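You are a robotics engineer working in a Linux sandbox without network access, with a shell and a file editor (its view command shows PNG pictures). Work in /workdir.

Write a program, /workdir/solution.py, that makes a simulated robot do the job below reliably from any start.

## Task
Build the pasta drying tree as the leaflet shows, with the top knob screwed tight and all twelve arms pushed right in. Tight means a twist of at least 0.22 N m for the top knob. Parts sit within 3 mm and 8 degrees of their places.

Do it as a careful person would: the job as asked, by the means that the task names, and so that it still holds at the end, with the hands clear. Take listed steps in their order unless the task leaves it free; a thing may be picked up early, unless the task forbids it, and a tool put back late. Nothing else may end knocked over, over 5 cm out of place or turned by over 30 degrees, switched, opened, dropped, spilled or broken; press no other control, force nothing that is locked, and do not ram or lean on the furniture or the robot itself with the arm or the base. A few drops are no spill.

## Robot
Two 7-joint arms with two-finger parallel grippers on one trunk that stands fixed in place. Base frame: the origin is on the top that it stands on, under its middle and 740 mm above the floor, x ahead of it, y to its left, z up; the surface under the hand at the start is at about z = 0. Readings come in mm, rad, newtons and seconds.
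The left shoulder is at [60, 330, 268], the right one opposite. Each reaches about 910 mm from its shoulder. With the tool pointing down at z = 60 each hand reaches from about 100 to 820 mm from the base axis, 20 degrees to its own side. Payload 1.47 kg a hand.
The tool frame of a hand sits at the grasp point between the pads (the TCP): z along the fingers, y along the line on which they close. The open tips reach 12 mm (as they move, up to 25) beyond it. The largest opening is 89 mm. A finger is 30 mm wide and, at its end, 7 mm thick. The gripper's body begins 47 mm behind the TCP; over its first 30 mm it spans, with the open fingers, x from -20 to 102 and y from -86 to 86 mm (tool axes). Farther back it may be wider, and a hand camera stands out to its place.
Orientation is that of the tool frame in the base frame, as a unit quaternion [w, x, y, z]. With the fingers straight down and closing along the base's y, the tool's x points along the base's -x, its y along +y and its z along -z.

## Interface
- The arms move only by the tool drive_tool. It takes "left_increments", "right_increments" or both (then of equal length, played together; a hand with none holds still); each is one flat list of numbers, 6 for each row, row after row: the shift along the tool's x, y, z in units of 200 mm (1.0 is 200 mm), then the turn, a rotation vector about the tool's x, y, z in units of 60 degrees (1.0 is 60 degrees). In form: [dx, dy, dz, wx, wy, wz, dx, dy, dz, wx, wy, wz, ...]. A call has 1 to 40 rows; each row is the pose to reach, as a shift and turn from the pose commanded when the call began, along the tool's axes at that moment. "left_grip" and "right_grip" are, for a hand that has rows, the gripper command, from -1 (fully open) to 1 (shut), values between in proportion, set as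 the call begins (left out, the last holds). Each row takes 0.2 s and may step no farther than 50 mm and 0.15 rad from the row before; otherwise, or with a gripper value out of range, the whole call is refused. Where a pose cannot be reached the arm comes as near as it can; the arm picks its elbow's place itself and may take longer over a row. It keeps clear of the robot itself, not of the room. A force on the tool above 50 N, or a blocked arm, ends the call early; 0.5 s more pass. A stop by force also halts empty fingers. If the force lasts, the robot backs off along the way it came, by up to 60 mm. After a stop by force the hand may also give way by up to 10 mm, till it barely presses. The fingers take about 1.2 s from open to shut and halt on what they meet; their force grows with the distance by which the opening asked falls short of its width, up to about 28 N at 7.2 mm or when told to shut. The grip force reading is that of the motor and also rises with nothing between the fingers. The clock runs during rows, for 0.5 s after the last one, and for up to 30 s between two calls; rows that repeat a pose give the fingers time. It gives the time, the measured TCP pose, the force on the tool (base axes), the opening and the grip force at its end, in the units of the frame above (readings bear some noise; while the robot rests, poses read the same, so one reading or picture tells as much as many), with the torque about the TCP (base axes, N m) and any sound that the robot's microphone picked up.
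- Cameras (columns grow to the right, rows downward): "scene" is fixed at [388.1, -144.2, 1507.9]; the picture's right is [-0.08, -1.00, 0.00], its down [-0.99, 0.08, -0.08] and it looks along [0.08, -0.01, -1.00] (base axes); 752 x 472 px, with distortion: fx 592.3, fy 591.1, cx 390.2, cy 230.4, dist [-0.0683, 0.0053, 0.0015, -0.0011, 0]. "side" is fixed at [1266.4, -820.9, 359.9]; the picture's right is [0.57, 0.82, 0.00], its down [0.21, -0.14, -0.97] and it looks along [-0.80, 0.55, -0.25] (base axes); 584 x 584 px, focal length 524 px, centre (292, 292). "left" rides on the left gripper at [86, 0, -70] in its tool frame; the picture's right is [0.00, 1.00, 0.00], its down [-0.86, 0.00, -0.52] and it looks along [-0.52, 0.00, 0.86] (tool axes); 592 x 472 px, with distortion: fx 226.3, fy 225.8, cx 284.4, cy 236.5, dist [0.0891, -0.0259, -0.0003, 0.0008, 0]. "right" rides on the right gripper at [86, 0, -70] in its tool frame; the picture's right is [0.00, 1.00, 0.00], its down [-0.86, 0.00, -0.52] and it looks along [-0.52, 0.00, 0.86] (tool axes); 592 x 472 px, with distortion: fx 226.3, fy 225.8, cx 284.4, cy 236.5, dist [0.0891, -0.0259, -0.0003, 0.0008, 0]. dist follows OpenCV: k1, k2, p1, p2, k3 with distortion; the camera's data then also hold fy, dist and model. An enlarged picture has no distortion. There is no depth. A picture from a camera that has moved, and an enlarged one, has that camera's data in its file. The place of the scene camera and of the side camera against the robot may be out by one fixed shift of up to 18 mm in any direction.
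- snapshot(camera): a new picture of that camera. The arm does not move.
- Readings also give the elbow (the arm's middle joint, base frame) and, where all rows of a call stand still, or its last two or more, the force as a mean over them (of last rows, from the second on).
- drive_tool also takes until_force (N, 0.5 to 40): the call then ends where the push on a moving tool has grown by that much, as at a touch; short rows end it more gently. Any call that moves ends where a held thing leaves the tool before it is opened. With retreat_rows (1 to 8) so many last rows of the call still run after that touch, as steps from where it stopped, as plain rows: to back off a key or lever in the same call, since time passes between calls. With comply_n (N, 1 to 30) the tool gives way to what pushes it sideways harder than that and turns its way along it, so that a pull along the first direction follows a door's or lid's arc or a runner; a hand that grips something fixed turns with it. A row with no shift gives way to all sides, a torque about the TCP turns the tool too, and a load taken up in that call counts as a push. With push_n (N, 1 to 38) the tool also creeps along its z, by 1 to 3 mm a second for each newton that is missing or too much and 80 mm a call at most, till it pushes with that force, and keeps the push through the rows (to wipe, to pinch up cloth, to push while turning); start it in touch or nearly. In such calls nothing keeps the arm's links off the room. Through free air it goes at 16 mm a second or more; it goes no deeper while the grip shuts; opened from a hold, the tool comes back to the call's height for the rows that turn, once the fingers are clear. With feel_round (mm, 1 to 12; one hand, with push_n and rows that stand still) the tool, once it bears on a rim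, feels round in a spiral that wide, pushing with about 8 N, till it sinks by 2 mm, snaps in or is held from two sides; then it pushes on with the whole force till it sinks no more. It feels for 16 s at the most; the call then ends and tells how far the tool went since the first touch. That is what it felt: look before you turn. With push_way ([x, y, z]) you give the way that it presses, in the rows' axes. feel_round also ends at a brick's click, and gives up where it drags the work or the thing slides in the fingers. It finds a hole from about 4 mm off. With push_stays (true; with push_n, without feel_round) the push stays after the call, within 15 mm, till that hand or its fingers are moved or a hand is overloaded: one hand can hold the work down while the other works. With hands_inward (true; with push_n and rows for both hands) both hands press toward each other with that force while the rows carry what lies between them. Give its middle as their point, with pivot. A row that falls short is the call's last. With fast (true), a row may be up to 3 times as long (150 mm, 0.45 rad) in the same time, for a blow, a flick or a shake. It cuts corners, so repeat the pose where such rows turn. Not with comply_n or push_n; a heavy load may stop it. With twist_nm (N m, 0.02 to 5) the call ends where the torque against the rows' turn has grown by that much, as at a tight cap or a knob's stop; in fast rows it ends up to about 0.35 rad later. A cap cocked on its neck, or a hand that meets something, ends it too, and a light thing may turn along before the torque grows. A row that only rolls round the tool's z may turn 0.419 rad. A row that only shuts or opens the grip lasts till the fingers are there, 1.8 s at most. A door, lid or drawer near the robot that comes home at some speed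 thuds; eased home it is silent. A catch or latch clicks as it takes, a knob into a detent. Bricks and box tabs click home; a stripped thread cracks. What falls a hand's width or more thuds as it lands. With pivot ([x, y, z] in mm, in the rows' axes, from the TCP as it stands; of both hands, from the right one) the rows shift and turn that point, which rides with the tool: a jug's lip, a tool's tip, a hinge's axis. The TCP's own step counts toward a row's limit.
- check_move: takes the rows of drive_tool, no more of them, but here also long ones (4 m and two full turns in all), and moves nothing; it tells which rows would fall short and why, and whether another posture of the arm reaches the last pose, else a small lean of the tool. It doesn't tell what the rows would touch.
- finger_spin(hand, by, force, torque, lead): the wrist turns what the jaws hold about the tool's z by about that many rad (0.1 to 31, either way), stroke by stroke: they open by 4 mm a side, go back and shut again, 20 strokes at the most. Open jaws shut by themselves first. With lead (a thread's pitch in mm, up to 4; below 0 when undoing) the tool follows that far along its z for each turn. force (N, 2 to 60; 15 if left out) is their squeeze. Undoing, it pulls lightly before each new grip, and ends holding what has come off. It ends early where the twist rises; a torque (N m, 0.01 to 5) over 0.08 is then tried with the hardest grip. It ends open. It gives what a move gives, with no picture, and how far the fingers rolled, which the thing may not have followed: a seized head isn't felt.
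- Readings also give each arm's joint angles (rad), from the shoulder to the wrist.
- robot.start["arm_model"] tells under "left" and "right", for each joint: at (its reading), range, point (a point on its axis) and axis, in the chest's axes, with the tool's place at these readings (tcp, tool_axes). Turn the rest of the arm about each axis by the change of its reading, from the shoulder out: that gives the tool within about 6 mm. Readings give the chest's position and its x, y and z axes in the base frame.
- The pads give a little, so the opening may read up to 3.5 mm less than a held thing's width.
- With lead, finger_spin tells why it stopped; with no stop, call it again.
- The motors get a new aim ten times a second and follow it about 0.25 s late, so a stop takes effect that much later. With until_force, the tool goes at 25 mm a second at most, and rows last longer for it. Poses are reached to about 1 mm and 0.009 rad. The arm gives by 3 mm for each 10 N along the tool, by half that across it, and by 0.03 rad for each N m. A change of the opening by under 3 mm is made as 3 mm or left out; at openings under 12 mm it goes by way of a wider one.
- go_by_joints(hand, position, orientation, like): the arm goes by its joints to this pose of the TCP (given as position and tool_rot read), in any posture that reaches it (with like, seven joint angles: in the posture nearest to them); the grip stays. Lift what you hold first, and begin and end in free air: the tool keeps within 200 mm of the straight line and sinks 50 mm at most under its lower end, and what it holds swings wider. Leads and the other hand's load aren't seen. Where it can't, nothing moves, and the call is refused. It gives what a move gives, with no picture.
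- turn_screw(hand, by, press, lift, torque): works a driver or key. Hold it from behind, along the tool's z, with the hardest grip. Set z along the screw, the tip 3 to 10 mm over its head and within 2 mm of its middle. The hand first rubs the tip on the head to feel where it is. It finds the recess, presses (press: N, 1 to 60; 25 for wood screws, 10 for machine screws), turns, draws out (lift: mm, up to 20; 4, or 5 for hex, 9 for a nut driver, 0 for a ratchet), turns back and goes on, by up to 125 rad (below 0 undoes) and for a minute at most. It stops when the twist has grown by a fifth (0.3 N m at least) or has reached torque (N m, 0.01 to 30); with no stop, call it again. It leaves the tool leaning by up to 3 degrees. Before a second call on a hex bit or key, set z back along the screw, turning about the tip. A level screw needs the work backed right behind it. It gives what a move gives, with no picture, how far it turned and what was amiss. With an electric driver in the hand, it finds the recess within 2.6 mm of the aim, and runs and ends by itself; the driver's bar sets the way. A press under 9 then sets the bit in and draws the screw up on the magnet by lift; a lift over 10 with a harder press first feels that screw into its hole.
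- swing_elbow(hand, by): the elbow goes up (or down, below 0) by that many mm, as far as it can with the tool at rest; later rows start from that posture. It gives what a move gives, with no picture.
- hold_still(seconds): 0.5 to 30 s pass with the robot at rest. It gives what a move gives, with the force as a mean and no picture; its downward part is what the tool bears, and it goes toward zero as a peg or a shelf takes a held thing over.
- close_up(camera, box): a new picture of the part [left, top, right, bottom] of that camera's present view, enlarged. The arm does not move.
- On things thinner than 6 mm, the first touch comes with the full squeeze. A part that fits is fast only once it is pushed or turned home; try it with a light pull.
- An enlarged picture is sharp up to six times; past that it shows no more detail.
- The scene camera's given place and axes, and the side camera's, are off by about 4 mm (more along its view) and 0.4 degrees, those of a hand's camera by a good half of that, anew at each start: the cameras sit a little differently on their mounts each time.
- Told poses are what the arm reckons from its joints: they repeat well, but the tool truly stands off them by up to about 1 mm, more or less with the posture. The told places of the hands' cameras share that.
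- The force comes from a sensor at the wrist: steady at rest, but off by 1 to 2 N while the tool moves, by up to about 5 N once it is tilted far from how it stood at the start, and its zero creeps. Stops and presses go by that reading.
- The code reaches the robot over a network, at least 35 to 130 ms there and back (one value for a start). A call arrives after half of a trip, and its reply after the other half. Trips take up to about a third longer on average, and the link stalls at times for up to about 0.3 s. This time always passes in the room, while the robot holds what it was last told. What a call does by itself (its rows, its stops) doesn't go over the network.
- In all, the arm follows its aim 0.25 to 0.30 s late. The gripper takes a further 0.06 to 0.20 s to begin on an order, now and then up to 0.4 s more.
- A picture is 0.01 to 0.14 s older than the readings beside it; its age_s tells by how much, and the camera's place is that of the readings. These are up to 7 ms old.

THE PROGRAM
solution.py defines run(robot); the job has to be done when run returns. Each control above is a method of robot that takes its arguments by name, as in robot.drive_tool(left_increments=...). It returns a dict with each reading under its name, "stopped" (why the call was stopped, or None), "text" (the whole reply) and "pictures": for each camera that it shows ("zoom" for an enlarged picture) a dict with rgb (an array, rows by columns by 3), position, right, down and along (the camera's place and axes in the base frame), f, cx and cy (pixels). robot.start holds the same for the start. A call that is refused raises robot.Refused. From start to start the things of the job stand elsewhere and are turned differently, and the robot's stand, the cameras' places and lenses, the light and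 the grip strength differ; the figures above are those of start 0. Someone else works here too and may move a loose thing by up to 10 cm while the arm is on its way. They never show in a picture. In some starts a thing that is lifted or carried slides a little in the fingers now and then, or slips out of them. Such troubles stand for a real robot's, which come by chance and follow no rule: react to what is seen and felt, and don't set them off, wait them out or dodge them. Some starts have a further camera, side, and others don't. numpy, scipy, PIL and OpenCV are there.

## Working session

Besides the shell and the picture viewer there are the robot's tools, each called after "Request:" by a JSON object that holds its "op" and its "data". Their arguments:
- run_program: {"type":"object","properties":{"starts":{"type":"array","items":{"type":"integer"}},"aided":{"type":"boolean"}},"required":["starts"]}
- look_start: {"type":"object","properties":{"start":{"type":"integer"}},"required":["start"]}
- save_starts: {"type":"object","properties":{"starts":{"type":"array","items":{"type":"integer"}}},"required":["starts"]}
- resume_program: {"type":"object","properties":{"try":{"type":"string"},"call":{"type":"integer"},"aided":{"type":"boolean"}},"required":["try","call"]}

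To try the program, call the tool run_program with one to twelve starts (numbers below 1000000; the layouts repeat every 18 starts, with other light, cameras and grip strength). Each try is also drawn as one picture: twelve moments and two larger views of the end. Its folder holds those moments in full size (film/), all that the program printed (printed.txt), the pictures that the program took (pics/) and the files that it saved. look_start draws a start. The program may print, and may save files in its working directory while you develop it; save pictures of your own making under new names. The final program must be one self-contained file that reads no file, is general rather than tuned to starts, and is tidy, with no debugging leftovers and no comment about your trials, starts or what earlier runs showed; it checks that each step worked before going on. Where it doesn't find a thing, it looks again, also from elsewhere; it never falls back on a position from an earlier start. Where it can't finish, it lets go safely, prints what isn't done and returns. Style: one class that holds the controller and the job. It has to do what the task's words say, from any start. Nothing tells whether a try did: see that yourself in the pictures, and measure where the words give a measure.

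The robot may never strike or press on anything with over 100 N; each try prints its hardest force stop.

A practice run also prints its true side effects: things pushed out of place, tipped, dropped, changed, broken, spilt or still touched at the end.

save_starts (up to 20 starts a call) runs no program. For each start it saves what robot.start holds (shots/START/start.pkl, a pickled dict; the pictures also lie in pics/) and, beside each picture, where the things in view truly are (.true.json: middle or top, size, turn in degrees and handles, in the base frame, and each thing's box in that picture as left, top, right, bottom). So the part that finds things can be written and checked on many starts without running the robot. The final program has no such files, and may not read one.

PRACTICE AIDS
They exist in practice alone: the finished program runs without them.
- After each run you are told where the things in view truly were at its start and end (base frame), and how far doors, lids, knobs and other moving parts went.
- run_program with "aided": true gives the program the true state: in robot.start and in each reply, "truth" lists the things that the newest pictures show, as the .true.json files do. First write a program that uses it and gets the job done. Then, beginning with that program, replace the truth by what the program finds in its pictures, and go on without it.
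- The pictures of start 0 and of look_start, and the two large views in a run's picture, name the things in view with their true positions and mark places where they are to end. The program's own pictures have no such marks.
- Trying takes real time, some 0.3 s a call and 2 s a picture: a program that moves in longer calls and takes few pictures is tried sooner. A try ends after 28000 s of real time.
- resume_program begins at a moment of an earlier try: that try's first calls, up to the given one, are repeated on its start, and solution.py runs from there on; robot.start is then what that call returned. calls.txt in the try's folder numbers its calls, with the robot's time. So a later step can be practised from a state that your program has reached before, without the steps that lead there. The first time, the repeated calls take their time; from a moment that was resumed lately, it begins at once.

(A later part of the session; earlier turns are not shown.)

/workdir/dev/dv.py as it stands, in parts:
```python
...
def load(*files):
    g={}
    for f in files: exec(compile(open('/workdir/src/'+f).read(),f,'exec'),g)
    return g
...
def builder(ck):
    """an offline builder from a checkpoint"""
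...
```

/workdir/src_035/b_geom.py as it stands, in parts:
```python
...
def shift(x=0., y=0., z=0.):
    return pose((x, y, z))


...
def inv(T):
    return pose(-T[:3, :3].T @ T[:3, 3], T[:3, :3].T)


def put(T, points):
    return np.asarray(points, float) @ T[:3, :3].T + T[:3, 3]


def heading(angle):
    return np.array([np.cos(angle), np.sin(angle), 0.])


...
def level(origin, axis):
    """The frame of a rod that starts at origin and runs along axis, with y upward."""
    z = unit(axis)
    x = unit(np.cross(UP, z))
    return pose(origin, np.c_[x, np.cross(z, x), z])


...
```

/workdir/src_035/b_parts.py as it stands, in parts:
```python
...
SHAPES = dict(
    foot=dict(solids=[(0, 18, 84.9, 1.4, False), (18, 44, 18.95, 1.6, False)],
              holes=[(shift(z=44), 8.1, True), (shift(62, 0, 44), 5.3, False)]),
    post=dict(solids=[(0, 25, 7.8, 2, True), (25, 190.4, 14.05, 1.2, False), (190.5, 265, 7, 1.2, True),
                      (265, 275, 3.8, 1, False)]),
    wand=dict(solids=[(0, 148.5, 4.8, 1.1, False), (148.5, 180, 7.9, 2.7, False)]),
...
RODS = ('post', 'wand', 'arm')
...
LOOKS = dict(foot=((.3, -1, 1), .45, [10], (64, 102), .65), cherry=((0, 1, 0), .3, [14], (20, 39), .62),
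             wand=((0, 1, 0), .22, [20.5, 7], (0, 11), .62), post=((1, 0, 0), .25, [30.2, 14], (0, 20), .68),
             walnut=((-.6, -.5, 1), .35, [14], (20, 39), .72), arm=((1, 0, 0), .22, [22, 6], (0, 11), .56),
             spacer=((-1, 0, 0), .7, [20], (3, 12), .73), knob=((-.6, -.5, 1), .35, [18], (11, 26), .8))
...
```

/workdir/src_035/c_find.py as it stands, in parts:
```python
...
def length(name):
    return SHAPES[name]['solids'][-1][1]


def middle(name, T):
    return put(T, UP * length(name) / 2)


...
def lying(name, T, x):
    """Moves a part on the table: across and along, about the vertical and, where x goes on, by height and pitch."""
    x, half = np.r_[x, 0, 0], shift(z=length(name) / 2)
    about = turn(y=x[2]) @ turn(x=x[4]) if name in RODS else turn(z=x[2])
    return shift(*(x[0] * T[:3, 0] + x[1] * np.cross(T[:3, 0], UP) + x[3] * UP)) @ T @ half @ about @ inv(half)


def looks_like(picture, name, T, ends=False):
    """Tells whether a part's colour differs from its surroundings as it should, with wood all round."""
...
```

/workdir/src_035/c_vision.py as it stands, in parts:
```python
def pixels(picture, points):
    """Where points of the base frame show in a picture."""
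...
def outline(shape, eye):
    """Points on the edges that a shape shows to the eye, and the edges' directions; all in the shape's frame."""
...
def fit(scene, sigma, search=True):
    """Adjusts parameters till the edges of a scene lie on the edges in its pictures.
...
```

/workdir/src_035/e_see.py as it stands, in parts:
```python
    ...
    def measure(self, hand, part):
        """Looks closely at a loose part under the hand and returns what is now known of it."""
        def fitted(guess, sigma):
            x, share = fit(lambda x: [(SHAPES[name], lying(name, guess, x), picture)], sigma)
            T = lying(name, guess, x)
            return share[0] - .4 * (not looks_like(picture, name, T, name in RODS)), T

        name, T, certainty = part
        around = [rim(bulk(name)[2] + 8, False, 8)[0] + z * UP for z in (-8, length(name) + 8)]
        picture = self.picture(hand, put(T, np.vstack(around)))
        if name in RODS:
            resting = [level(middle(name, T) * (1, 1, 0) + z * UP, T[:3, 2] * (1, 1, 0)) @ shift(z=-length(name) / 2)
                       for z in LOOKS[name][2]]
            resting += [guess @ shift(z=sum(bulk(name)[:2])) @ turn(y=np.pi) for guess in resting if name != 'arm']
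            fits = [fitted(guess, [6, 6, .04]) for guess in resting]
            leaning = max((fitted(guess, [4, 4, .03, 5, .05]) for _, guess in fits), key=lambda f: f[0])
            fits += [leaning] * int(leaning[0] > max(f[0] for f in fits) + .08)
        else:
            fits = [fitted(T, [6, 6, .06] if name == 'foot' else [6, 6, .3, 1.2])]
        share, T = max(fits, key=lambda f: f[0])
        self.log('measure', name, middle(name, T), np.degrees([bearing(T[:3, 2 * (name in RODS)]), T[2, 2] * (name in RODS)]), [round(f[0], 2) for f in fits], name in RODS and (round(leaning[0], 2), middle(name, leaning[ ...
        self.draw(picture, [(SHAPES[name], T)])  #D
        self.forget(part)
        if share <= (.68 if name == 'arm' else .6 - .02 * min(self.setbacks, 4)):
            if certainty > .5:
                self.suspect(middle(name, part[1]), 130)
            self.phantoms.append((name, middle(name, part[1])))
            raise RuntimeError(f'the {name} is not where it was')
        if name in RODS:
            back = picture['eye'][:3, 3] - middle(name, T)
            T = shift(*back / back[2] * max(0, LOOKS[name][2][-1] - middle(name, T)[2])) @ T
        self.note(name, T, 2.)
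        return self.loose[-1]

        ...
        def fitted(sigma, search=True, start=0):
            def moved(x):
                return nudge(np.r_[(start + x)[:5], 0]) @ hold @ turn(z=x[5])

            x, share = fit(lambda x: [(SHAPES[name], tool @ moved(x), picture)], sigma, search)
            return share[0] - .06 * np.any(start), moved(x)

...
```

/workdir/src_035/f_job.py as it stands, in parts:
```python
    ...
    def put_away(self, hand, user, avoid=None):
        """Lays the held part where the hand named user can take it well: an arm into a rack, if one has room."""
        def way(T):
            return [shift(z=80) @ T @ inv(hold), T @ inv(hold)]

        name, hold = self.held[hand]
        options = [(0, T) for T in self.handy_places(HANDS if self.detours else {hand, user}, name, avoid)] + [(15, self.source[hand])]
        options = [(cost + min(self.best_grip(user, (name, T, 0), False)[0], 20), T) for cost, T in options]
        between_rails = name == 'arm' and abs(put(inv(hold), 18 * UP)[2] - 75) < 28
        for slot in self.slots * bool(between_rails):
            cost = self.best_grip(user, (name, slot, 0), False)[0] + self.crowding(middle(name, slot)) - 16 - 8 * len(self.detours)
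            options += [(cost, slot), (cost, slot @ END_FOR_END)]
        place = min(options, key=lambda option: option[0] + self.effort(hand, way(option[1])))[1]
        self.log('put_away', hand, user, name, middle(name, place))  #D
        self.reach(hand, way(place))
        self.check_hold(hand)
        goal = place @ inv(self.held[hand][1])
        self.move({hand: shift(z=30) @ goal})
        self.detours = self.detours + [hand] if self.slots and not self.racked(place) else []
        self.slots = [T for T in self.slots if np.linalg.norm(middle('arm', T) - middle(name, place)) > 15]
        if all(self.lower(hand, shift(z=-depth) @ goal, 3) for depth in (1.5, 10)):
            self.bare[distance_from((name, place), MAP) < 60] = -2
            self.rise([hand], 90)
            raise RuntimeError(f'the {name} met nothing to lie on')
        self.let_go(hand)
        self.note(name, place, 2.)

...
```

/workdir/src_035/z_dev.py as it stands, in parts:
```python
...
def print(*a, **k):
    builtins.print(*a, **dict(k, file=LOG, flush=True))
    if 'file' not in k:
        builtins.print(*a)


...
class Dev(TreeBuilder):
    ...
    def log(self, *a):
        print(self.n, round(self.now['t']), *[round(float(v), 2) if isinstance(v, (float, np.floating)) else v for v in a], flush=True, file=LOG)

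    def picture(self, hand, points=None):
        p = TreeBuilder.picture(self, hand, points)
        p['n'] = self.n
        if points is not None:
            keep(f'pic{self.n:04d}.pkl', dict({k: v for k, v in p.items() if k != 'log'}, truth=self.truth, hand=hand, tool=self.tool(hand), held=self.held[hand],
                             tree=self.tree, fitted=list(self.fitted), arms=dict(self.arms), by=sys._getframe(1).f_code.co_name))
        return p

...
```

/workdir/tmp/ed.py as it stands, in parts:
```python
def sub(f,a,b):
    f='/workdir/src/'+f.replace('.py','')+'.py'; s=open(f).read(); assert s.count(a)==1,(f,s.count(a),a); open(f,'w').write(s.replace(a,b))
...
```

View /workdir/tmp/v149.png

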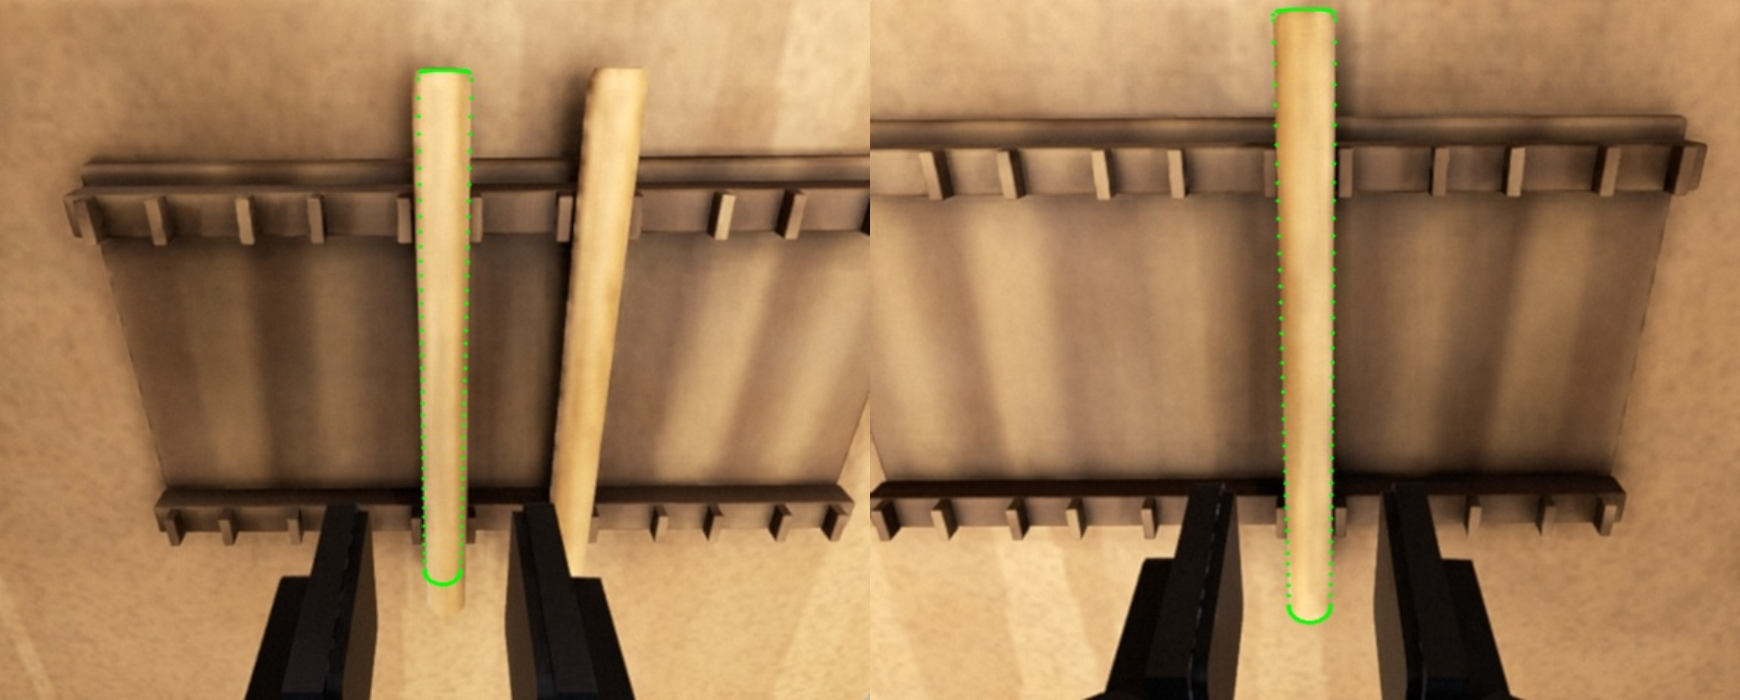

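```bash
cd /workdir; python3 - <<'E'
import sys; sys.path.insert(0,'tmp')
from ed import *
sub('e_see','''            return share[0] - .4 * (not looks_like(picture, name, T, name in RODS)), T

''','''            return share[0] - .4 * (not looks_like(picture, name, T, name in RODS)), T

        def at_height(T, z):
            """A pose moved along the line of sight till its middle is at some height."""
            back = picture['eye'][:3, 3] - middle(name, T)
            return shift(*back / back[2] * (z - middle(name, T)[2])) @ T

''')
sub('e_see','''            fits = [fitted(guess, [6, 6, .04]) for guess in resting]
''','''            fits = [fitted(guess, [6, 6, .04]) for guess in resting]
            share, best = max(fits, key=lambda f: f[0])
            fits += [fitted(at_height(best, z), [6, 6, .04]) for z in LOOKS[name][2] if share < .8]
''')
sub('e_see','''            back = picture['eye'][:3, 3] - middle(name, T)
            T = shift(*back / back[2] * max(0, LOOKS[name][2][-1] - middle(name, T)[2])) @ T
''','''            T = at_height(T, max(LOOKS[name][2][-1], middle(name, T)[2]))
''')
sub('f_job','for depth in (1.5, 10)):','for depth in (1.5, 10, 32)):')
E
cat dev/dv.py | head -60; cat dev/mock.py | head -50; grep -n "def lower" -A26 src/d_robot.py; grep -n "def picture" -A30 src/z_dev.py
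```

```text
"""offline helpers"""
import sys,pickle,glob,json,time
import numpy as np, cv2
np.set_printoptions(precision=2,suppress=True,linewidth=220)
def load(*files):
    g={}
    for f in files: exec(compile(open('/workdir/src/'+f).read(),f,'exec'),g)
    return g
def truth(s):
    T={}
    for f in glob.glob(f'/workdir/shots/{s%18}/pics/*.true.json'):
        for t in json.load(open(f))['things']: T[(t['name'],tuple(t['centre']))]=t
    return list(T.values())
def pictures(g,s,kind=None):
    """survey pictures of run 013 with calibrated mounts"""
    from types import SimpleNamespace as NS
    G=NS(**g); D=pickle.load(open(f'/workdir/runs/013_start{s}/survey.pkl','rb')); out=[]; M={}
    fb=np.array([(x,sd*51,z,9) for x in(-6,6) for sd in(1,-1) for z in range(-22,14,6)]+[(0,sd*y,z,r) for sd in(1,-1) for y,z,r in((58,-32,20),(70,-48,22))],float)
    for d in D:
        p=d['p']; p['log']=np.log(cv2.GaussianBlur(p['rgb'].astype(np.float32),(0,0),.7)+25); h=d['h']
        if h not in M:
            q=dict(p,eye=G.CAMERA,blockers=np.zeros((0,4))); x,_=G.fit(lambda x:[(G.FINGERS,G.shift(*x),q)],[2,2,2]); M[h]=G.shift(*-x)@G.CAMERA
        u,_,v=np.linalg.svd(np.c_[p['right'],p['down'],p['along']]); p['told']=G.pose(p['position'],u@v)
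        p['eye']=d['T']@M[h]; B=[np.c_[G.put(d['T'],fb[:,:3]),fb[:,3]]]
        for k in G.HANDS:
            t=G.ARM_BALLS*[1,1,G.MIRROR[k][0],1,1]
            t=t[t[:,0]<7] if k==h else np.vstack([t,[(7,0,50,-15,30),(7,0,-50,-15,30)]])
            P,R=G.link_frames(k,d['q'][k]); l=t[:,0].astype(int); B.append(np.c_[P[0,l]+np.einsum('kij,kj->ki',R[0,l],t[:,1:4]),t[:,4]])
        B+=[np.linspace(m[[0,1,2,6]],m[3:],n) for m,n in zip(G.MAST,(2,4,14,5))]
        p['blockers']=np.vstack(B); p['kind']=d['kind']; p['h']=h
        if kind in(None,d['kind']): out.append(p)
    return out
def true_parts(g,s):
    from types import SimpleNamespace as NS
    G=NS(**g); out=[]
    for t in truth(s):
        n=t['name']; c=np.array(t['centre']); a=t['yaw']*G.DEG
        if 'arm' in n: u=G.heading(a); out.append(('arm',G.level(c-75*u,u)))
        elif 'post' in n or 'wand' in n: u=G.heading(a+np.pi/2); out.append((n.split()[1],G.level(c-t['size'][2]/2*u,u)))
        else: out.append(('foot' if 'foot' in n else 'spacer' if 'spacer' in n else n.split()[0],G.shift(c[0],c[1],0)@G.turn(z=a-(30*G.DEG if 'foot' in n else 0))))
    return out
STARTS=[18,19,20,21,22,23,24,25,26,27,28,35]
ALL='a_head.py b_geom.py b_parts.py c_vision.py c_find.py c_room.py'.split()
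def builder(ck):
    """an offline builder from a checkpoint"""
    from types import SimpleNamespace as NS
    g={}; src=''.join(open(f'/workdir/src/{n}.py').read() for n in 'a_head b_geom b_parts c_vision c_find c_room d_robot e_see f_job g_arms h_main'.split())
    exec(compile(src,'all','exec'),g)
    D=pickle.load(open(ck,'rb')); b=g['TreeBuilder'](NS(start=D['now'])); b.__dict__.update(D)
    b.cloud=np.float64(b.cloud)
    for k in ('known','bare','unseen'):
        a=getattr(b,k); a=a*2 if k=='bare' and a.dtype==bool else a; setattr(b,k,np.pad(a,[(0,n-m) for n,m in zip(g['MAP_SHAPE'],a.shape)]))
    if len(b.cloud): b.update_map()
    b.log=lambda *a: print(*a); b.draw=lambda *a: None
    return b,NS(**g)
def dumps(pattern):
    for f in sorted(glob.glob('/workdir/runs/'+pattern)):
        p=pickle.load(open(f,'rb')); p['file']=f; p['log']=np.log(cv2.GaussianBlur(p['rgb'].astype(np.float32),(0,0),.7)+25)
        import os
        e=sorted(glob.glob(f.replace('/pic','/ent')[:-4]+'*'),key=os.path.getmtime); p['ents']=[pickle.load(open(x,'rb')) for x in e]; p['ent']=p['ents'][-1] if e else None
"""mock.py ck... : plays the job kinematically from a checkpoint, to test the planning"""
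import sys,io,contextlib,traceback; sys.path.insert(0,'/workdir/dev')
from dv import *
from types import SimpleNamespace as NS
def play(ck,verbose):
    b0,G=builder(ck); g=G.fit.__globals__; Base=G.TreeBuilder; lines=[]; bad=[]
    g['fit']=lambda scene,sigma,search=True:(np.zeros(len(sigma)),np.ones(len(scene(np.zeros(len(sigma))))))
    g['looks_like']=lambda *a:True; g['in_sight']=lambda p,x:np.linalg.norm((x-p['eye'][:3,3])[...,:2],axis=-1)<400
    g['plain_cells']=lambda p,t:b.bare>=0
    g['find_parts']=lambda p,names,c,r:[(n,T,.9+.9*(n=='arm' and T[2,3]>19)) for n,T in b.true if n in names and np.linalg.norm(G.middle(n,T)[:2]-c[:2])<330]
    class M(Base):
        n=0
        def log(s,*a): lines.append(' '.join(map(str,(s.n,)+tuple(round(float(v),1) if isinstance(v,(float,np.floating)) else v for v in a))))
        def draw(s,*a): pass
        def checkpoint(s,w):
            s.log('==',w)
            if s.setbacks==2: pickle.dump({k:v for k,v in s.__dict__.items() if k not in('robot','room')},open(f'/workdir/tmp/mockck{ck.split("start")[1].split("/")[0]}.pkl','wb'))
            if s.setbacks==3 and __import__('os').environ.get('QUICK'): raise KeyboardInterrupt
        def setq(s,h,q):
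            T=G.tool_pose(h,q); x,y,z,w=G.Rotation.from_matrix(T[:3,:3]).as_quat()
            s.now.update({h+'_joint angles':q,h+'_position':T[:3,3],h+'_tool_rot':[w,x,y,z],h+'_force':[0,0,0],h+'_torque':[0,0,0]})
        def call(s,name,**a):
            s.n+=1; assert name=='go_by_joints'; s.setq(a['hand'],np.array(a['like'])); return dict(stopped=None)
        def drive(s,rows,width=None,**o):
            s.n+=1; f=sys._getframe(1); ok=True
            while f.f_code.co_name in('move','go','rise','grip','lower','screw','tare','press','bear_down','<genexpr>'): f=f.f_back
            who=f.f_code.co_name
            for h,P in rows.items():
                if width is not None: s.now[h+'_opening']=min(width,89) if width else G.GRIPS[f.f_locals['name']][0] if who=='take' else dict(turn_tree=58,screw_knob=35.5,aim_pair=12,steady_arm=12).get(who,0)
                for T in P:
                    Q,there=G.follow(h,s.joints(h)[None],T)
                    if not there[0] or G.joint_room(Q).min()<0: bad.append(f'{s.n} {who} {h} unreachable'); ok=False; break
                    s.setq(h,Q[0])
            for h in rows:
                gap=s.clearance(h,[s.joints(h)],s.standing()[6:],s.as_capsules(G.OTHER[h],s.joints(G.OTHER[h])),0,True)[0]
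                if __import__('os').environ.get('GAPS'): s.log('   gap',who,h,gap,s.joints(h))
                if gap<-12:
                    c,r=s.balls(h,s.joints(h)); c=c[0]; k=len(G.ARM_BALLS)
                    parts=dict(other=G.capsule_gaps(c,s.as_capsules(G.OTHER[h],s.joints(G.OTHER[h])))-r,mast=G.capsule_gaps(c,G.MAST)-r,room=np.r_[[99]*5,(G.ndimage.map_coordinates(s.room,((c-G.MAP_CORNER)/10).T,order=1,mode='nearest')-r)[5:]])
                    if len(s.standing()[6:]): parts['tree']=(G.capsule_gaps(c,s.standing()[6:])-r)[:k]
                    w=min(parts,key=lambda n:parts[n][4:].min()); m=f'{who} {h} gap {parts[w][4:].min():.0f} {w} ball {4+parts[w][4:].argmin()}'; s.log('BAD',m)
                    if parts[w][4:].min()<-3 and s.n>getattr(s,'last',0)+12: bad.append(f'{s.n} {m}'); s.last=s.n
            return ok and not (who=='put_away' and 'until_force' in o)
        def picture(s,h,points=None): return dict(eye=s.tool(h)@G.CAMERA,blockers=np.zeros((0,4)))
        def chart(s,h,end): s.move({h:end})
        def measure(s,h,part):
            s.forget(part); n=part[0]
            near=[T for m,T in s.true if m==n and np.linalg.norm((G.middle(n,T)-G.middle(*part[:2]))[:2])<25] or [part[1]]*(n=='foot')
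            if not near: s.suspect(G.middle(*part[:2]),130); raise RuntimeError('not where it was')
            s.note(n,near[0],2.); return s.loose[-1]
92:    def lower(self, hand, goal, force, careful=(0, 12)):
93-        """Goes to goal till the tool meets something, slowest within the given distances from it; tells if it got there."""
94-        start, rows = self.tool(hand), []
95-        way = offset(inv(goal) @ start)
96-        whole = left = np.linalg.norm(way[:3])
97-        while left > 0:
98-            left = max(0, left - (2 if careful[0] <= left - 2 <= careful[1] else 5))
99-            rows.append(goal @ nudge(way * left / whole))
100-        return self.drive({hand: rows + [goal]}, until_force=force)
101-
102-    def tare(self, hands):
103-        self.grip(hands, None, 2)
104-        self.zero.update({hand: self.force(hand) for hand in hands})
105-
106-    def press(self, frames, holds, force, floor=-np.inf):
107-        """Feeds parts into holes in short steps, giving way sideways, till they push with a force; below 0 it pulls.
108-
109-        Each hand's frame has z out of its hole, and its hold is the part's pose in the tool frame. Two hands are
110-        kept in balance. It also ends where the sum of the parts' z sinks to floor. Returns these z and the pushes."""
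111-        hands = list(frames)
112-        for step in range(40):
113-            errors = np.array([offset(inv(frames[hand]) @ self.tool(hand) @ holds[hand]) for hand in hands])
114-            felt = np.array([(self.force(hand) - self.zero[hand]) @ frames[hand][:3, :3] for hand in hands])
115-            heights, pushes = errors[:, 2], felt[:, 2]
116-            self.log('   ', force, errors[:, :3].ravel().round(1), np.degrees(errors[:, 3:]).ravel().round(1), felt.ravel().round(1))  #D
117-            if step == 0:
118-                first = heights
39:    def picture(self, hand, points=None):
40-        p = TreeBuilder.picture(self, hand, points)
41-        p['n'] = self.n
42-        if points is not None:
43-            keep(f'pic{self.n:04d}.pkl', dict({k: v for k, v in p.items() if k != 'log'}, truth=self.truth, hand=hand, tool=self.tool(hand), held=self.held[hand],
44-                             tree=self.tree, fitted=list(self.fitted), arms=dict(self.arms), by=sys._getframe(1).f_code.co_name))
45-        return p
46-
47-    def draw(self, picture, entries):
48-        im = picture['rgb'][..., ::-1].copy()
49-        for shape, T in entries:
50-            pts = outline(shape, put(inv(T), picture['eye'][:3, 3]))[0]
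51-            for u in pixels(picture, put(T, pts)):
52-                cv2.circle(im, (int(round(u[0] * 8)), int(round(u[1] * 8))), 6, (0, 255, 0), -1, cv2.LINE_AA, 3)
53-        self.drawn = getattr(self, 'drawn', 0) + 1
54-        keep(f'ent{self.n:04d}_{self.drawn % 10}.pkl', entries)
55-        keep(f'fit{self.n:04d}_{self.drawn % 10}.jpg', cv2.imencode('.jpg', im)[1].tobytes())
56-
57-    def checkpoint(self, words):
58-        self.log('==', words, f'cpu {time.process_time():.0f} real {time.time() - self.t0:.0f} mem {resource.getrusage(0).ru_maxrss // 1024}')
59-        D = {k: v for k, v in self.__dict__.items() if k not in ('robot', 'now', 't0')}
60-        D['room'] = None
61-        D['cloud'] = np.int16(np.clip(D['cloud'], -3000, 3000).round())
62-        D['lens'] = {h: dict(p) for h, p in D['lens'].items()}
63-        D['now'] = {k: v for k, v in self.now.items() if k != 'pictures'}
64-        if self.n != getattr(self, 'kept', None):
65-            self.kept = self.n
66-            keep(f'ck{self.n:04d}.pkl', D)
67-        if STOP and STOP in words:
68-            raise StopIteration
69-
```

```bash
cd /workdir; cat > tmp/t50.py <<'E'
import sys,re,os; sys.path.insert(0,'/workdir/dev')
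from dv import *
b,G=builder('/workdir/runs/035_start149/ck0912.pkl')
for run in sys.argv[1:]:
    for l in open(f'/workdir/runs/{run}/log.txt'):
        m=re.match(r'(\d+) \d+ measure (arm|post|wand) \[(.*?)\] \[(.*?)\] \[(.*?)\]',l)
        if not m or max(map(float,m[5].split(',')))>=.8: continue
        n=int(m[1]); f=f'/workdir/runs/{run}/pic{n:04d}.pkl'
        if not os.path.exists(f): continue
        p=pickle.load(open(f,'rb')); p['log']=np.log(cv2.GaussianBlur(p['rgb'].astype(np.float32),(0,0),.7)+25)
        c=np.array(m[3].split(),float); a=float(m[4].split()[0])*G.DEG; u=G.heading(a)
        T=G.level(c,u)@G.shift(z=-G.length(m[2])/2)
        b.picture=lambda *a:p; b.loose=[]; b.phantoms=[]; out=[]; b.log=lambda *a:out.append(a)
        try: b.measure(p['hand'],(m[2],T,1)); ok='ok'
        except RuntimeError: ok='NO'
        print(run,n,m[2],c,m[5],'->',ok,out[0][2],out[0][4],flush=True)
E
export OMP_NUM_THREADS=1 OPENBLAS_NUM_THREADS=1; (timeout 150 python3 tmp/t50.py 035_start149 035_start14{0,1,2,3} > tmp/o1.txt 2>&1 & timeout 150 python3 tmp/t50.py 035_start14{4,5,6,7,8} 035_start15{0,1} > tmp/o2.txt 2>&1; wait); cat tmp/o1.txt tmp/o2.txt
```

```text
035_start149 912 arm [ 710.05 -374.03    6.  ] 0.45, 0.65 -> NO [ 710.05 -374.04    6.  ] [np.float64(0.45), np.float64(0.65), np.float64(0.45), np.float64(0.65)]
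035_start149 923 arm [ 710.65 -374.23    6.  ] 0.37, 0.58 -> NO [ 710.65 -374.24    6.  ] [np.float64(0.37), np.float64(0.58), np.float64(0.37), np.float64(0.59)]
035_start149 937 arm [ 710.41 -374.81    6.  ] 0.41, 0.56 -> NO [ 710.41 -374.82    6.  ] [np.float64(0.41), np.float64(0.56), np.float64(0.41), np.float64(0.56)]
035_start149 948 arm [ 709.71 -373.75    6.  ] 0.48, 0.52 -> NO [ 709.28 -374.23    6.  ] [np.float64(0.48), np.float64(0.55), np.float64(0.48), np.float64(0.55)]
035_start149 963 arm [ 709.8 -373.6    6. ] 0.43, 0.62 -> ok [ 709.52 -373.24   13.82] [np.float64(0.43), np.float64(0.54), np.float64(0.43), np.float64(0.58), np.float64(0.69)]
035_start149 974 arm [ 710.27 -373.4     6.  ] 0.47, 0.59 -> NO [ 710.36 -373.29    6.  ] [np.float64(0.47), np.float64(0.55), np.float64(0.47), np.float64(0.55)]
035_start149 1301 arm [ 710.43 -373.75    6.  ] 0.42, 0.55 -> NO [ 709.99 -374.19    6.  ] [np.float64(0.43), np.float64(0.6), np.float64(0.43), np.float64(0.55)]
035_start149 1472 arm [ 710.93 -373.83    6.  ] 0.48, 0.56 -> NO [ 710.15 -374.59    6.  ] [np.float64(0.48), np.float64(0.55), np.float64(0.48), np.float64(0.6)]
035_start149 1484 arm [ 709.64 -372.87   13.28] 0.51, 0.55, 0.71 -> ok [ 709.63 -372.87   13.27] [np.float64(0.52), np.float64(0.5), np.float64(0.52), np.float64(0.54), np.float64(0.7)]
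035_start149 1493 arm [ 709.32 -374.04    6.  ] 0.48, 0.57 -> NO [ 709.32 -374.04    6.  ] [np.float64(0.48), np.float64(0.57), np.float64(0.49), np.float64(0.57)]
035_start149 1498 arm [ 503.43 -126.02    6.  ] 0.09, 0.12 -> NO [ 497.61 -129.05   22.  ] [np.float64(0.12), np.float64(0.31), np.float64(0.36), np.float64(0.3)]
035_start149 1614 arm [ 501.79 -124.89   22.  ] 0.16, 0.09 -> NO [ 486.48 -121.49    6.  ] [np.float64(0.29), np.float64(0.28), np.float64(0.27), np.float64(0.39)]
035_start149 1617 arm [247.44  93.19   6.  ] 0.15, 0.18 -> NO [246.39  79.21  22.  ] [np.float64(0.2), np.float64(0.12), np.float64(0.21), np.float64(0.07)]
035_start149 1633 arm [ 699.96 -364.26   13.66] 0.26, 0.5, 0.72 -> ok [ 709.56 -373.59   22.  ] [np.float64(0.67), np.float64(0.5), np.float64(0.99), np.float64(0.5)]
035_start143 1442 arm [ 95.97 185.98  22.  ] 0.1, 0.04 -> NO [106.59 195.94   6.  ] [np.float64(0.09), np.float64(0.01), np.float64(0.1), np.float64(0.51)]
035_start143 1463 arm [ 416.78 -128.46   22.  ] 0.06, -0.09 -> NO [ 414.7  -131.79   22.  ] [np.float64(0.1), np.float64(0.01), np.float64(0.17), np.float64(0.03)]
035_start143 1503 arm [410.59 104.71  33.74] 0.11, -0.06, 0.34 -> NO [410.6  104.69  33.82] [np.float64(0.04), np.float64(0.01), np.float64(0.11), np.float64(0.0), np.float64(0.35)]
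035_start143 1526 arm [417.37  98.46  40.78] -0.02, 0.19, 0.36 -> NO [415.52 100.3   40.86] [np.float64(0.05), np.float64(0.04), np.float64(0.05), np.float64(0.09), np.float64(0.39)]
035_start143 1649 arm [ 529.48 -549.74    6.  ] 0.7, 0.78 -> ok [ 529.48 -549.74    6.  ] [np.float64(0.7), np.float64(0.77), np.float64(0.7), np.float64(0.77)]
035_start145 41 arm [ 357.24 -305.36    2.31] 0.08, 0.11, 0.37 -> NO [ 356.95 -305.64    0.83] [np.float64(0.25), np.float64(0.29), np.float64(0.24), np.float64(0.29), np.float64(0.4)]
035_start145 385 arm [408.99  65.18  22.  ] 0.77, 0.58 -> ok [408.99  65.16  22.  ] [np.float64(0.77), np.float64(0.57), np.float64(0.77), np.float64(0.58)]
035_start145 509 arm [371.92  65.2   22.  ] 0.77, 0.53 -> ok [371.92  65.2   22.  ] [np.float64(0.77), np.float64(0.53), np.float64(0.77), np.float64(0.52)]
035_start145 529 arm [ 319.77 -555.32   22.  ] 0.79, 0.73 -> ok [ 319.77 -555.31   22.  ] [np.float64(0.8), np.float64(0.73), np.float64(0.8), np.float64(0.72)]
035_start146 1386 arm [249.84 329.61   6.  ] 0.07, 0.77 -> ok [249.84 329.61   6.  ] [np.float64(0.07), np.float64(0.77), np.float64(0.07), np.float64(0.77)]
035_start147 25 arm [592.94 -10.79  22.  ] 0.26, 0.01 -> NO [595.82 -13.66  22.  ] [np.float64(0.2), np.float64(-0.04), np.float64(0.2), np.float64(0.01)]
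035_start147 563 arm [ 670.33 -355.96   22.  ] 0.78, 0.5 -> ok [ 670.33 -355.96   22.  ] [np.float64(0.78), np.float64(0.59), np.float64(0.78), np.float64(0.59)]
035_start150 48 arm [595.83  -7.91   6.  ] 0.28, 0.29 -> NO [591.71  -5.05  22.  ] [np.float64(0.28), np.float64(0.24), np.float64(0.35), np.float64(0.29)]
```

```bash
cd /workdir; cat runs/035_start143/printed.txt; grep -E "put_away|choose_arm|take |Could|measure|! " runs/035_start143/log.txt | tail -60 | cut -c1-170
```

```text
Could not stand the foot: the cherry is not where it was
Could not push in 10 arms: the left hand did not get hold of the arm
Could not push in 2 arms: the left hand did not get hold of the arm
Could not push in 2 arms: the left hand found no way
Could not push in 2 arms: the left hand did not get hold of the arm
Could not push in 2 arms: the left hand did not get hold of the arm
Could not push in 2 arms: the left hand did not get hold of the arm
The tree is built.
1329 1902 measure arm [ 456.29 -388.68    6.  ] [138.03   0.  ] [0.52, 0.91] (0.94, 5.6, -0.4) True
1331 1907   ! drive_tool stopped in row 13 (right hand): the force on the tool changed by as much as was asked
1333 1910 take right arm [ 0.25 -0.33 -2.93] 12.0
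1335 1913 put_away right left arm [ 64.61 109.    22.  ]
1343 1928   ! drive_tool stopped in row 11 (right hand): the force on the tool changed by as much as was asked
1345 1931 choose_arm left 16.25 ('left', array([ 64.61, 109.  ,  22.  ]), True)
1353 1942 measure arm [ 64.28 108.13  21.03] [132.45   0.75] [0.84, 0.63, 1.0] (1.0, 21.0, 0.8) True
1355 1947   ! drive_tool stopped in row 12 (left hand): the force on the tool changed by as much as was asked
1356 1948 take left arm [ 3.08 -0.31 -5.95] 23.9
Could not push in 2 arms: the left hand did not get hold of the arm
1358 1950 choose_arm left 20.3 ('left', array([ 64.28, 108.13,  21.03]), True)
Could not push in 2 arms: the left hand found no way
1360 1955 choose_arm left 21.25 ('left', array([ 64.28, 108.13,  21.03]), False)
1377 2006 measure arm [ 65.22 109.33  22.  ] [132.42   0.  ] [0.99, 0.56] (1.0, 21.5, 0.3) True
1379 2009   ! drive_tool left hand out of reach, approached as far as the arm can: row 5 (row 5: the arm would meet the robot's body; short by 5.0 mm and 0.0 rad)
1380 2010 take left arm [ 11.42  -0.24 -20.2 ] 23.9
Could not push in 2 arms: the left hand did not get hold of the arm
1382 2012 choose_arm left 20.83 ('left', array([ 65.22, 109.33,  22.  ]), True)
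1388 2021 measure arm [ 64.11 110.29  19.58] [132.5  -0.1] [0.89, 0.67, 1.0] (1.0, 19.6, -0.1) True
1390 2025   ! drive_tool stopped in row 11 (left hand): the force on the tool changed by as much as was asked
1391 2026 take left arm [ 3.95  0.5  -7.2 ] 23.9
Could not push in 2 arms: the left hand did not get hold of the arm
1393 2029 choose_arm left 38.17 ('left', array([ 64.11, 110.29,  19.58]), True)
1399 2037 measure arm [ 65.23 109.32  22.  ] [132.53   0.  ] [0.96, 0.6] (0.97, 21.7, 0.0) True
1401 2042   ! drive_tool stopped in row 12 (left hand): the force on the tool changed by as much as was asked
1403 2044 take left arm [ 2.74  0.27 -6.17] 18.9
Could not push in 2 arms: the left hand did not get hold of the arm
1419 2072 measure arm [ 64.75 110.37  22.  ] [132.24   0.  ] [0.98, 0.53] (0.98, 21.8, -0.2) True
1438 2103 measure arm [ 64.26 111.06  22.  ] [132.17   0.  ] [1.0, 0.55] (1.0, 20.9, -0.3) True
1442 2108 measure arm [ 95.97 185.98  22.  ] [127.03   0.  ] [0.1, 0.04] (0.1, 21.1, 0.1) False
1446 2113 measure arm [ 64.28 110.58  22.  ] [132.18   0.  ] [0.98, 0.6] (0.99, 19.0, 1.2) True
1458 2132 measure arm [ 63.93 111.02  22.  ] [132.28   0.  ] [0.98, 0.55] (1.0, 21.0, -0.4) True
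1463 2140 measure arm [ 416.78 -128.46   22.  ] [145.9   0. ] [0.06, -0.09] (0.07, 24.3, 1.8) False
1479 2165 measure arm [ 64.03 110.8   22.  ] [132.24   0.  ] [0.91, 0.59] (0.97, 18.9, 1.1) True
1498 2194 measure arm [ 63.79 110.96  18.61] [132.17   1.39] [0.89, 0.57, 0.98] (0.98, 18.6, 1.4) True
1503 2201 measure arm [410.59 104.71  33.74] [134.73   0.49] [0.11, -0.06, 0.34] (0.34, 33.7, 0.5) False
1526 2251 measure arm [417.37  98.46  40.78] [135.02  -0.27] [-0.02, 0.19, 0.36] (0.36, 40.8, -0.3) False
1543 2278 measure arm [ 65.14 109.53  22.  ] [132.5   0. ] [0.99, 0.59] (1.0, 21.7, -0.3) True
1552 2287 measure arm [ 64.8  109.53  22.  ] [132.41   0.  ] [0.98, 0.56] (1.0, 21.6, -0.4) True
1575 2326 measure arm [ 64.8  109.43  22.  ] [132.44   0.  ] [0.98, 0.85] (1.0, 21.3, -1.0) True
1587 2343 measure arm [ 64.95 109.52  22.  ] [132.4   0. ] [0.98, 0.56] (0.98, 21.6, -0.4) True
1587 2343 choose_arm left 13.44 ('left', array([ 64.95, 109.52,  22.  ]), True)
1590 2346 measure arm [ 65.03 109.55  22.  ] [132.47   0.  ] [0.96, 0.69] (0.98, 21.7, -0.6) True
1593 2352 take left arm [-0.05  0.72 -0.78] 11.5
1595 2354 put_away left left arm [ 400. -300.    6.]
1611 2379   ! drive_tool stopped in row 9 (left hand): the force on the tool changed by as much as was asked
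1613 2382 choose_arm left 26.16 ('left', array([ 400., -300.,    6.]), True)
1617 2388 measure arm [ 400.3  -300.19    6.  ] [47.88  0.  ] [0.48, 0.91] (0.93, 4.6, 1.3) True
1619 2393   ! drive_tool stopped in row 12 (left hand): the force on the tool changed by as much as was asked
1621 2396 take left arm [ 1.96  0.14 -4.22] 11.5
1623 2398 put_away left left arm [ 450. -260.    6.]
1629 2407   ! drive_tool stopped in row 2 (left hand): the force on the tool changed by as much as was asked
1631 2411 choose_arm left 26.01 ('left', array([ 450., -260.,    6.]), False)
1637 2418 measure arm [ 449.91 -260.1     6.  ] [42.2  0. ] [0.05, 0.96] (0.96, 5.8, 0.4) True
1639 2422   ! drive_tool stopped in row 12 (left hand): the force on the tool changed by as much as was asked
1641 2425 take left arm [ 2.73  0.08 -3.98] 11.5
1643 2427 choose_arm right 24.18 ('right', array([ 530., -550.,    6.]), False)
1649 2437 measure arm [ 529.48 -549.74    6.  ] [-159.98    0.  ] [0.7, 0.78] (0.8, 5.9, 0.4) True
1651 2442   ! drive_tool stopped in row 13 (right hand): the force on the tool changed by as much as was asked
1653 2445 take right arm [ 2.06  0.35 -4.02] 11.5
```

```bash
cd /workdir; cat > tmp/t51.py <<'E'
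import sys,re,os; sys.path.insert(0,'/workdir/dev')
from dv import *
b,G=builder('/workdir/runs/035_start149/ck0912.pkl')
ims=[]
for n in (912,937):
    p=pickle.load(open(f'/workdir/runs/035_start149/pic{n:04d}.pkl','rb')); p['log']=np.log(cv2.GaussianBlur(p['rgb'].astype(np.float32),(0,0),.7)+25)
    g=G.level(np.array([709.6,-373.2,22]),G.heading(135.3*G.DEG))@G.shift(z=-75)
    x,sh=G.fit(lambda x:[(G.SHAPES['arm'],G.lying('arm',g,x),p)],[6,6,.04]); T=G.lying('arm',g,x); print(x,sh,p['eye'][:3,3],p['eye'][:3,2],p.get('age_s'))
    x2,sh2=G.fit(lambda x:[(G.SHAPES['arm'],G.lying('arm',g,x),p)],[1,1,.01],False); print(x2,sh2)
    im=p['rgb'][...,::-1].copy()
    for TT,col in((g,(255,0,0)),(T,(0,255,0))):
        pts=G.outline(G.SHAPES['arm'],G.put(G.inv(TT),p['eye'][:3,3]))[0]
        for u in G.pixels(p,G.put(TT,pts))[::2]: cv2.circle(im,(int(round(u[0]*8)),int(round(u[1]*8))),5,col,-1,cv2.LINE_AA,3)
    h,w=im.shape[:2]; im=im[:,int(w*.35):int(w*.65)]; ims.append(cv2.resize(im,(int(im.shape[1]*1100/h),1100)))
cv2.imwrite('tmp/v149b.png',np.hstack(ims))
E
python3 tmp/t51.py; cat src/c_vision.py | sed -n 40,146p
```

```text
[ 0.02 -0.03 -0.  ] [0.85] [ 651.01 -313.63  175.53] [ 0.36 -0.37 -0.86] 0.046
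[ 0.02 -0.03 -0.  ] [0.85]
[-0.02 -0.26 -0.  ] [0.81] [ 646.14 -310.51  175.24] [ 0.38 -0.37 -0.85] 0.032
[-0.02 -0.25 -0.  ] [0.81]
        sides = np.diff(corners, axis=0)
        points = corners[:6, None] + sides[:, None] * np.linspace(.2, .8, n // 6)[:, None]
        return points.reshape(-1, 3), np.repeat(unit(sides), n // 6, 0)
    a = (np.arange(n) + .5) * 2 * np.pi / n
    return np.c_[np.cos(a), np.sin(a), 0 * a] * radius, np.c_[-np.sin(a), np.cos(a), 0 * a]


def covered(shape, eye, points):
    """Tells which points a shape hides from the eye; all in the shape's frame."""
    hidden, rays = np.zeros(len(points), bool), eye - points + 1e-9
    for low, high, radius, fillet, _ in shape.get('solids', ()):
        skin = .3 + .4 * fillet
        first, last = np.sort([(low + skin - points[:, 2]) / rays[:, 2], (high - skin - points[:, 2]) / rays[:, 2]], 0)
        first, last = np.maximum(first, 0), np.minimum(last, 1)
        t = np.clip(-(points * rays)[:, :2].sum(1) / (rays[:, :2] ** 2).sum(1), first, last)
        hidden |= (first < last) & (np.linalg.norm((points + t[:, None] * rays)[:, :2], axis=1) < radius - skin)
    return hidden


def outline(shape, eye):
    """Points on the edges that a shape shows to the eye, and the edges' directions; all in the shape's frame."""
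    edges = [(np.linspace(a, b, 12), np.tile(unit(b - a), (12, 1))) for a, b in shape.get('lines', ())]
    away, toward = np.hypot(*eye[:2]), bearing(eye)
    for low, high, radius, fillet, hexagon in shape.get('solids', ()):
        if hexagon:
            corners = np.arange(6) * 60 * DEG
            front = away * np.cos(toward - corners - 30 * DEG) > radius
            shown = front | np.roll(front, 1) if np.linalg.norm(eye) < 200 else front != np.roll(front, 1)
            flanks = [heading(a) * radius / np.cos(30 * DEG) for a in corners[shown]]
        else:
            flanks = [heading(toward + side * np.arccos(radius / away)) * radius for side in (1, -1) if away > radius]
        heights = np.linspace(low + fillet + .5, high - fillet - .5, int(np.clip((high - low) / 3, 6, 40)))
        edges += [(flank + heights[:, None] * UP, np.tile(UP, (len(heights), 1))) for flank in flanks]
        for z, side in ((low + fillet, -1), (high - fillet, 1)):
            points, along = rim(radius - fillet, hexagon, 48 if radius < 25 else 96)
            points[:, 2] = z
            outward, normal = np.cross(along, UP), unit(np.cross(along, eye - points))
            normal *= np.sign((normal * (outward + side * UP)).sum(1))[:, None]
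            grazed = ((normal * outward).sum(1) > -1e-3) & (normal[:, 2] * side > -1e-3)
            edges.append(((points + fillet * normal)[grazed], along[grazed]))
    for T, radius, hexagon in shape.get('holes', ()):
        if unit(eye - T[:3, 3]) @ T[:3, 2] > .25:
            points, along = rim(radius, hexagon, 36)
            edges.append((put(T, points), along @ T[:3, :3].T))
    return tuple(np.vstack(part) for part in zip(*edges))


def fit(scene, sigma, search=True):
    """Adjusts parameters till the edges of a scene lie on the edges in its pictures.

    scene(x) lists (shape, pose, picture); sigma tells how far each parameter may be from zero.
    Returns the parameters and, for each entry of the scene, the share of its edges that were found."""
    sigma, random = np.array(sigma, float), np.random.default_rng(0)
    n = len(sigma)
    x = np.zeros(n)
    for stage in range(-2 * search, 4):
        entries, moved = scene(x * sigma), [scene((x + 1e-3 * e) * sigma) for e in np.eye(n)]
        J, probes = [], []
        for i, (shape, T, picture) in enumerate(entries):
            eye = picture['eye'][:3, 3]
            points, along = outline(shape, put(inv(T), eye))
            seen = in_sight(picture, put(T, points))
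            for other, S, shown_in in entries:
                if shown_in is picture:
                    seen &= ~covered(other, put(inv(S), eye), put(inv(S) @ T, points))
            points, along = points[seen], along[seen]
            at = pixels(picture, put(T, points))
            tangent = unit(pixels(picture, put(T, points + .1 * along)) - at)
            normal = tangent[:, ::-1] * [1, -1]
            J.append(np.stack([((pixels(m[i][2], put(m[i][1], points)) - at) * normal).sum(1) * 1e3 for m in moved], 1))
            probes.append((picture, at, tangent, normal))
        owner, J = np.repeat(np.arange(len(J)), [len(j) for j in J]), np.vstack(J)
        if len(J) < 12:
            return x * sigma, np.zeros(len(entries))
        spread = (1, .4, 0)[min(stage + 2, 2)]
        span = int(np.clip(2.5 * spread * np.linalg.norm(J, axis=1).max(), 8, 120))
        steps, rows = np.arange(-span, span + 1.), np.arange(len(J))
        profiles = np.vstack([sum(sample(picture['log'], (at + a * tangent)[:, None] + normal[:, None] * steps[:, None])
                                  for a in (-2, 0, 2)) / 3 for picture, at, tangent, normal in probes if len(at)])
        contrast, slope = (np.linalg.norm(ndimage.gaussian_filter1d(p, 1., axis=1, order=1, mode='nearest'), axis=2)
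                           for p in (profiles, np.exp(profiles)))
        edge = contrast / (contrast + .05)
        if spread:
            best, scatter = np.zeros(n), np.eye(n) * spread ** 2
            for blur in (span / 16, span / 32, 1, .7):
                trials = np.vstack([best, random.multivariate_normal(best, scatter, 1200)])
                columns = np.clip(np.rint(trials @ J.T) + span, 0, 2 * span).astype(int)
                score = (ndimage.gaussian_filter1d(edge, max(blur, .7), axis=1)[rows, columns].mean(1)
                         - .002 * ((trials + x) ** 2).sum(1))
                elite = trials[np.argsort(-score)[:25]]
                best, scatter = elite[0], np.cov(elite.T).reshape(n, n) * 1.5 + np.eye(n) * 1e-6
            x = x + best
            continue
        width = 3 if stage < 2 else 2
        j = np.argmax((contrast * np.exp(-.5 * (steps / width) ** 2))[:, 1:-1], 1) + 1
        for _ in range(2):
            j = np.clip(j + np.sign(slope[rows, j + 1] - slope[rows, j - 1]).astype(int)
                        * (np.maximum(slope[rows, j + 1], slope[rows, j - 1]) > slope[rows, j]), 1, 2 * span - 1)
        a, b, c = slope[rows, j - 1], slope[rows, j], slope[rows, j + 1]
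        gap = steps[j] + np.clip(.5 * (a - c) / np.minimum(a - 2 * b + c, -1e-9), -.5, .5)
        trust, change = edge[rows, j] * (b >= np.maximum(a, c)), np.zeros(n)
        for _ in range(4):
            weighted = J.T * trust / (1 + ((gap - J @ change) * 2 / width) ** 2) ** 2
            change = np.linalg.solve(weighted @ J + 2 * np.eye(n), weighted @ gap - 2 * x)
        x = x + change
    found = (np.abs(gap - J @ change) < 1.5) & (trust > .2)
    return x * sigma, np.bincount(owner, found, len(entries)) / np.maximum(np.bincount(owner, None, len(entries)), 20)
```

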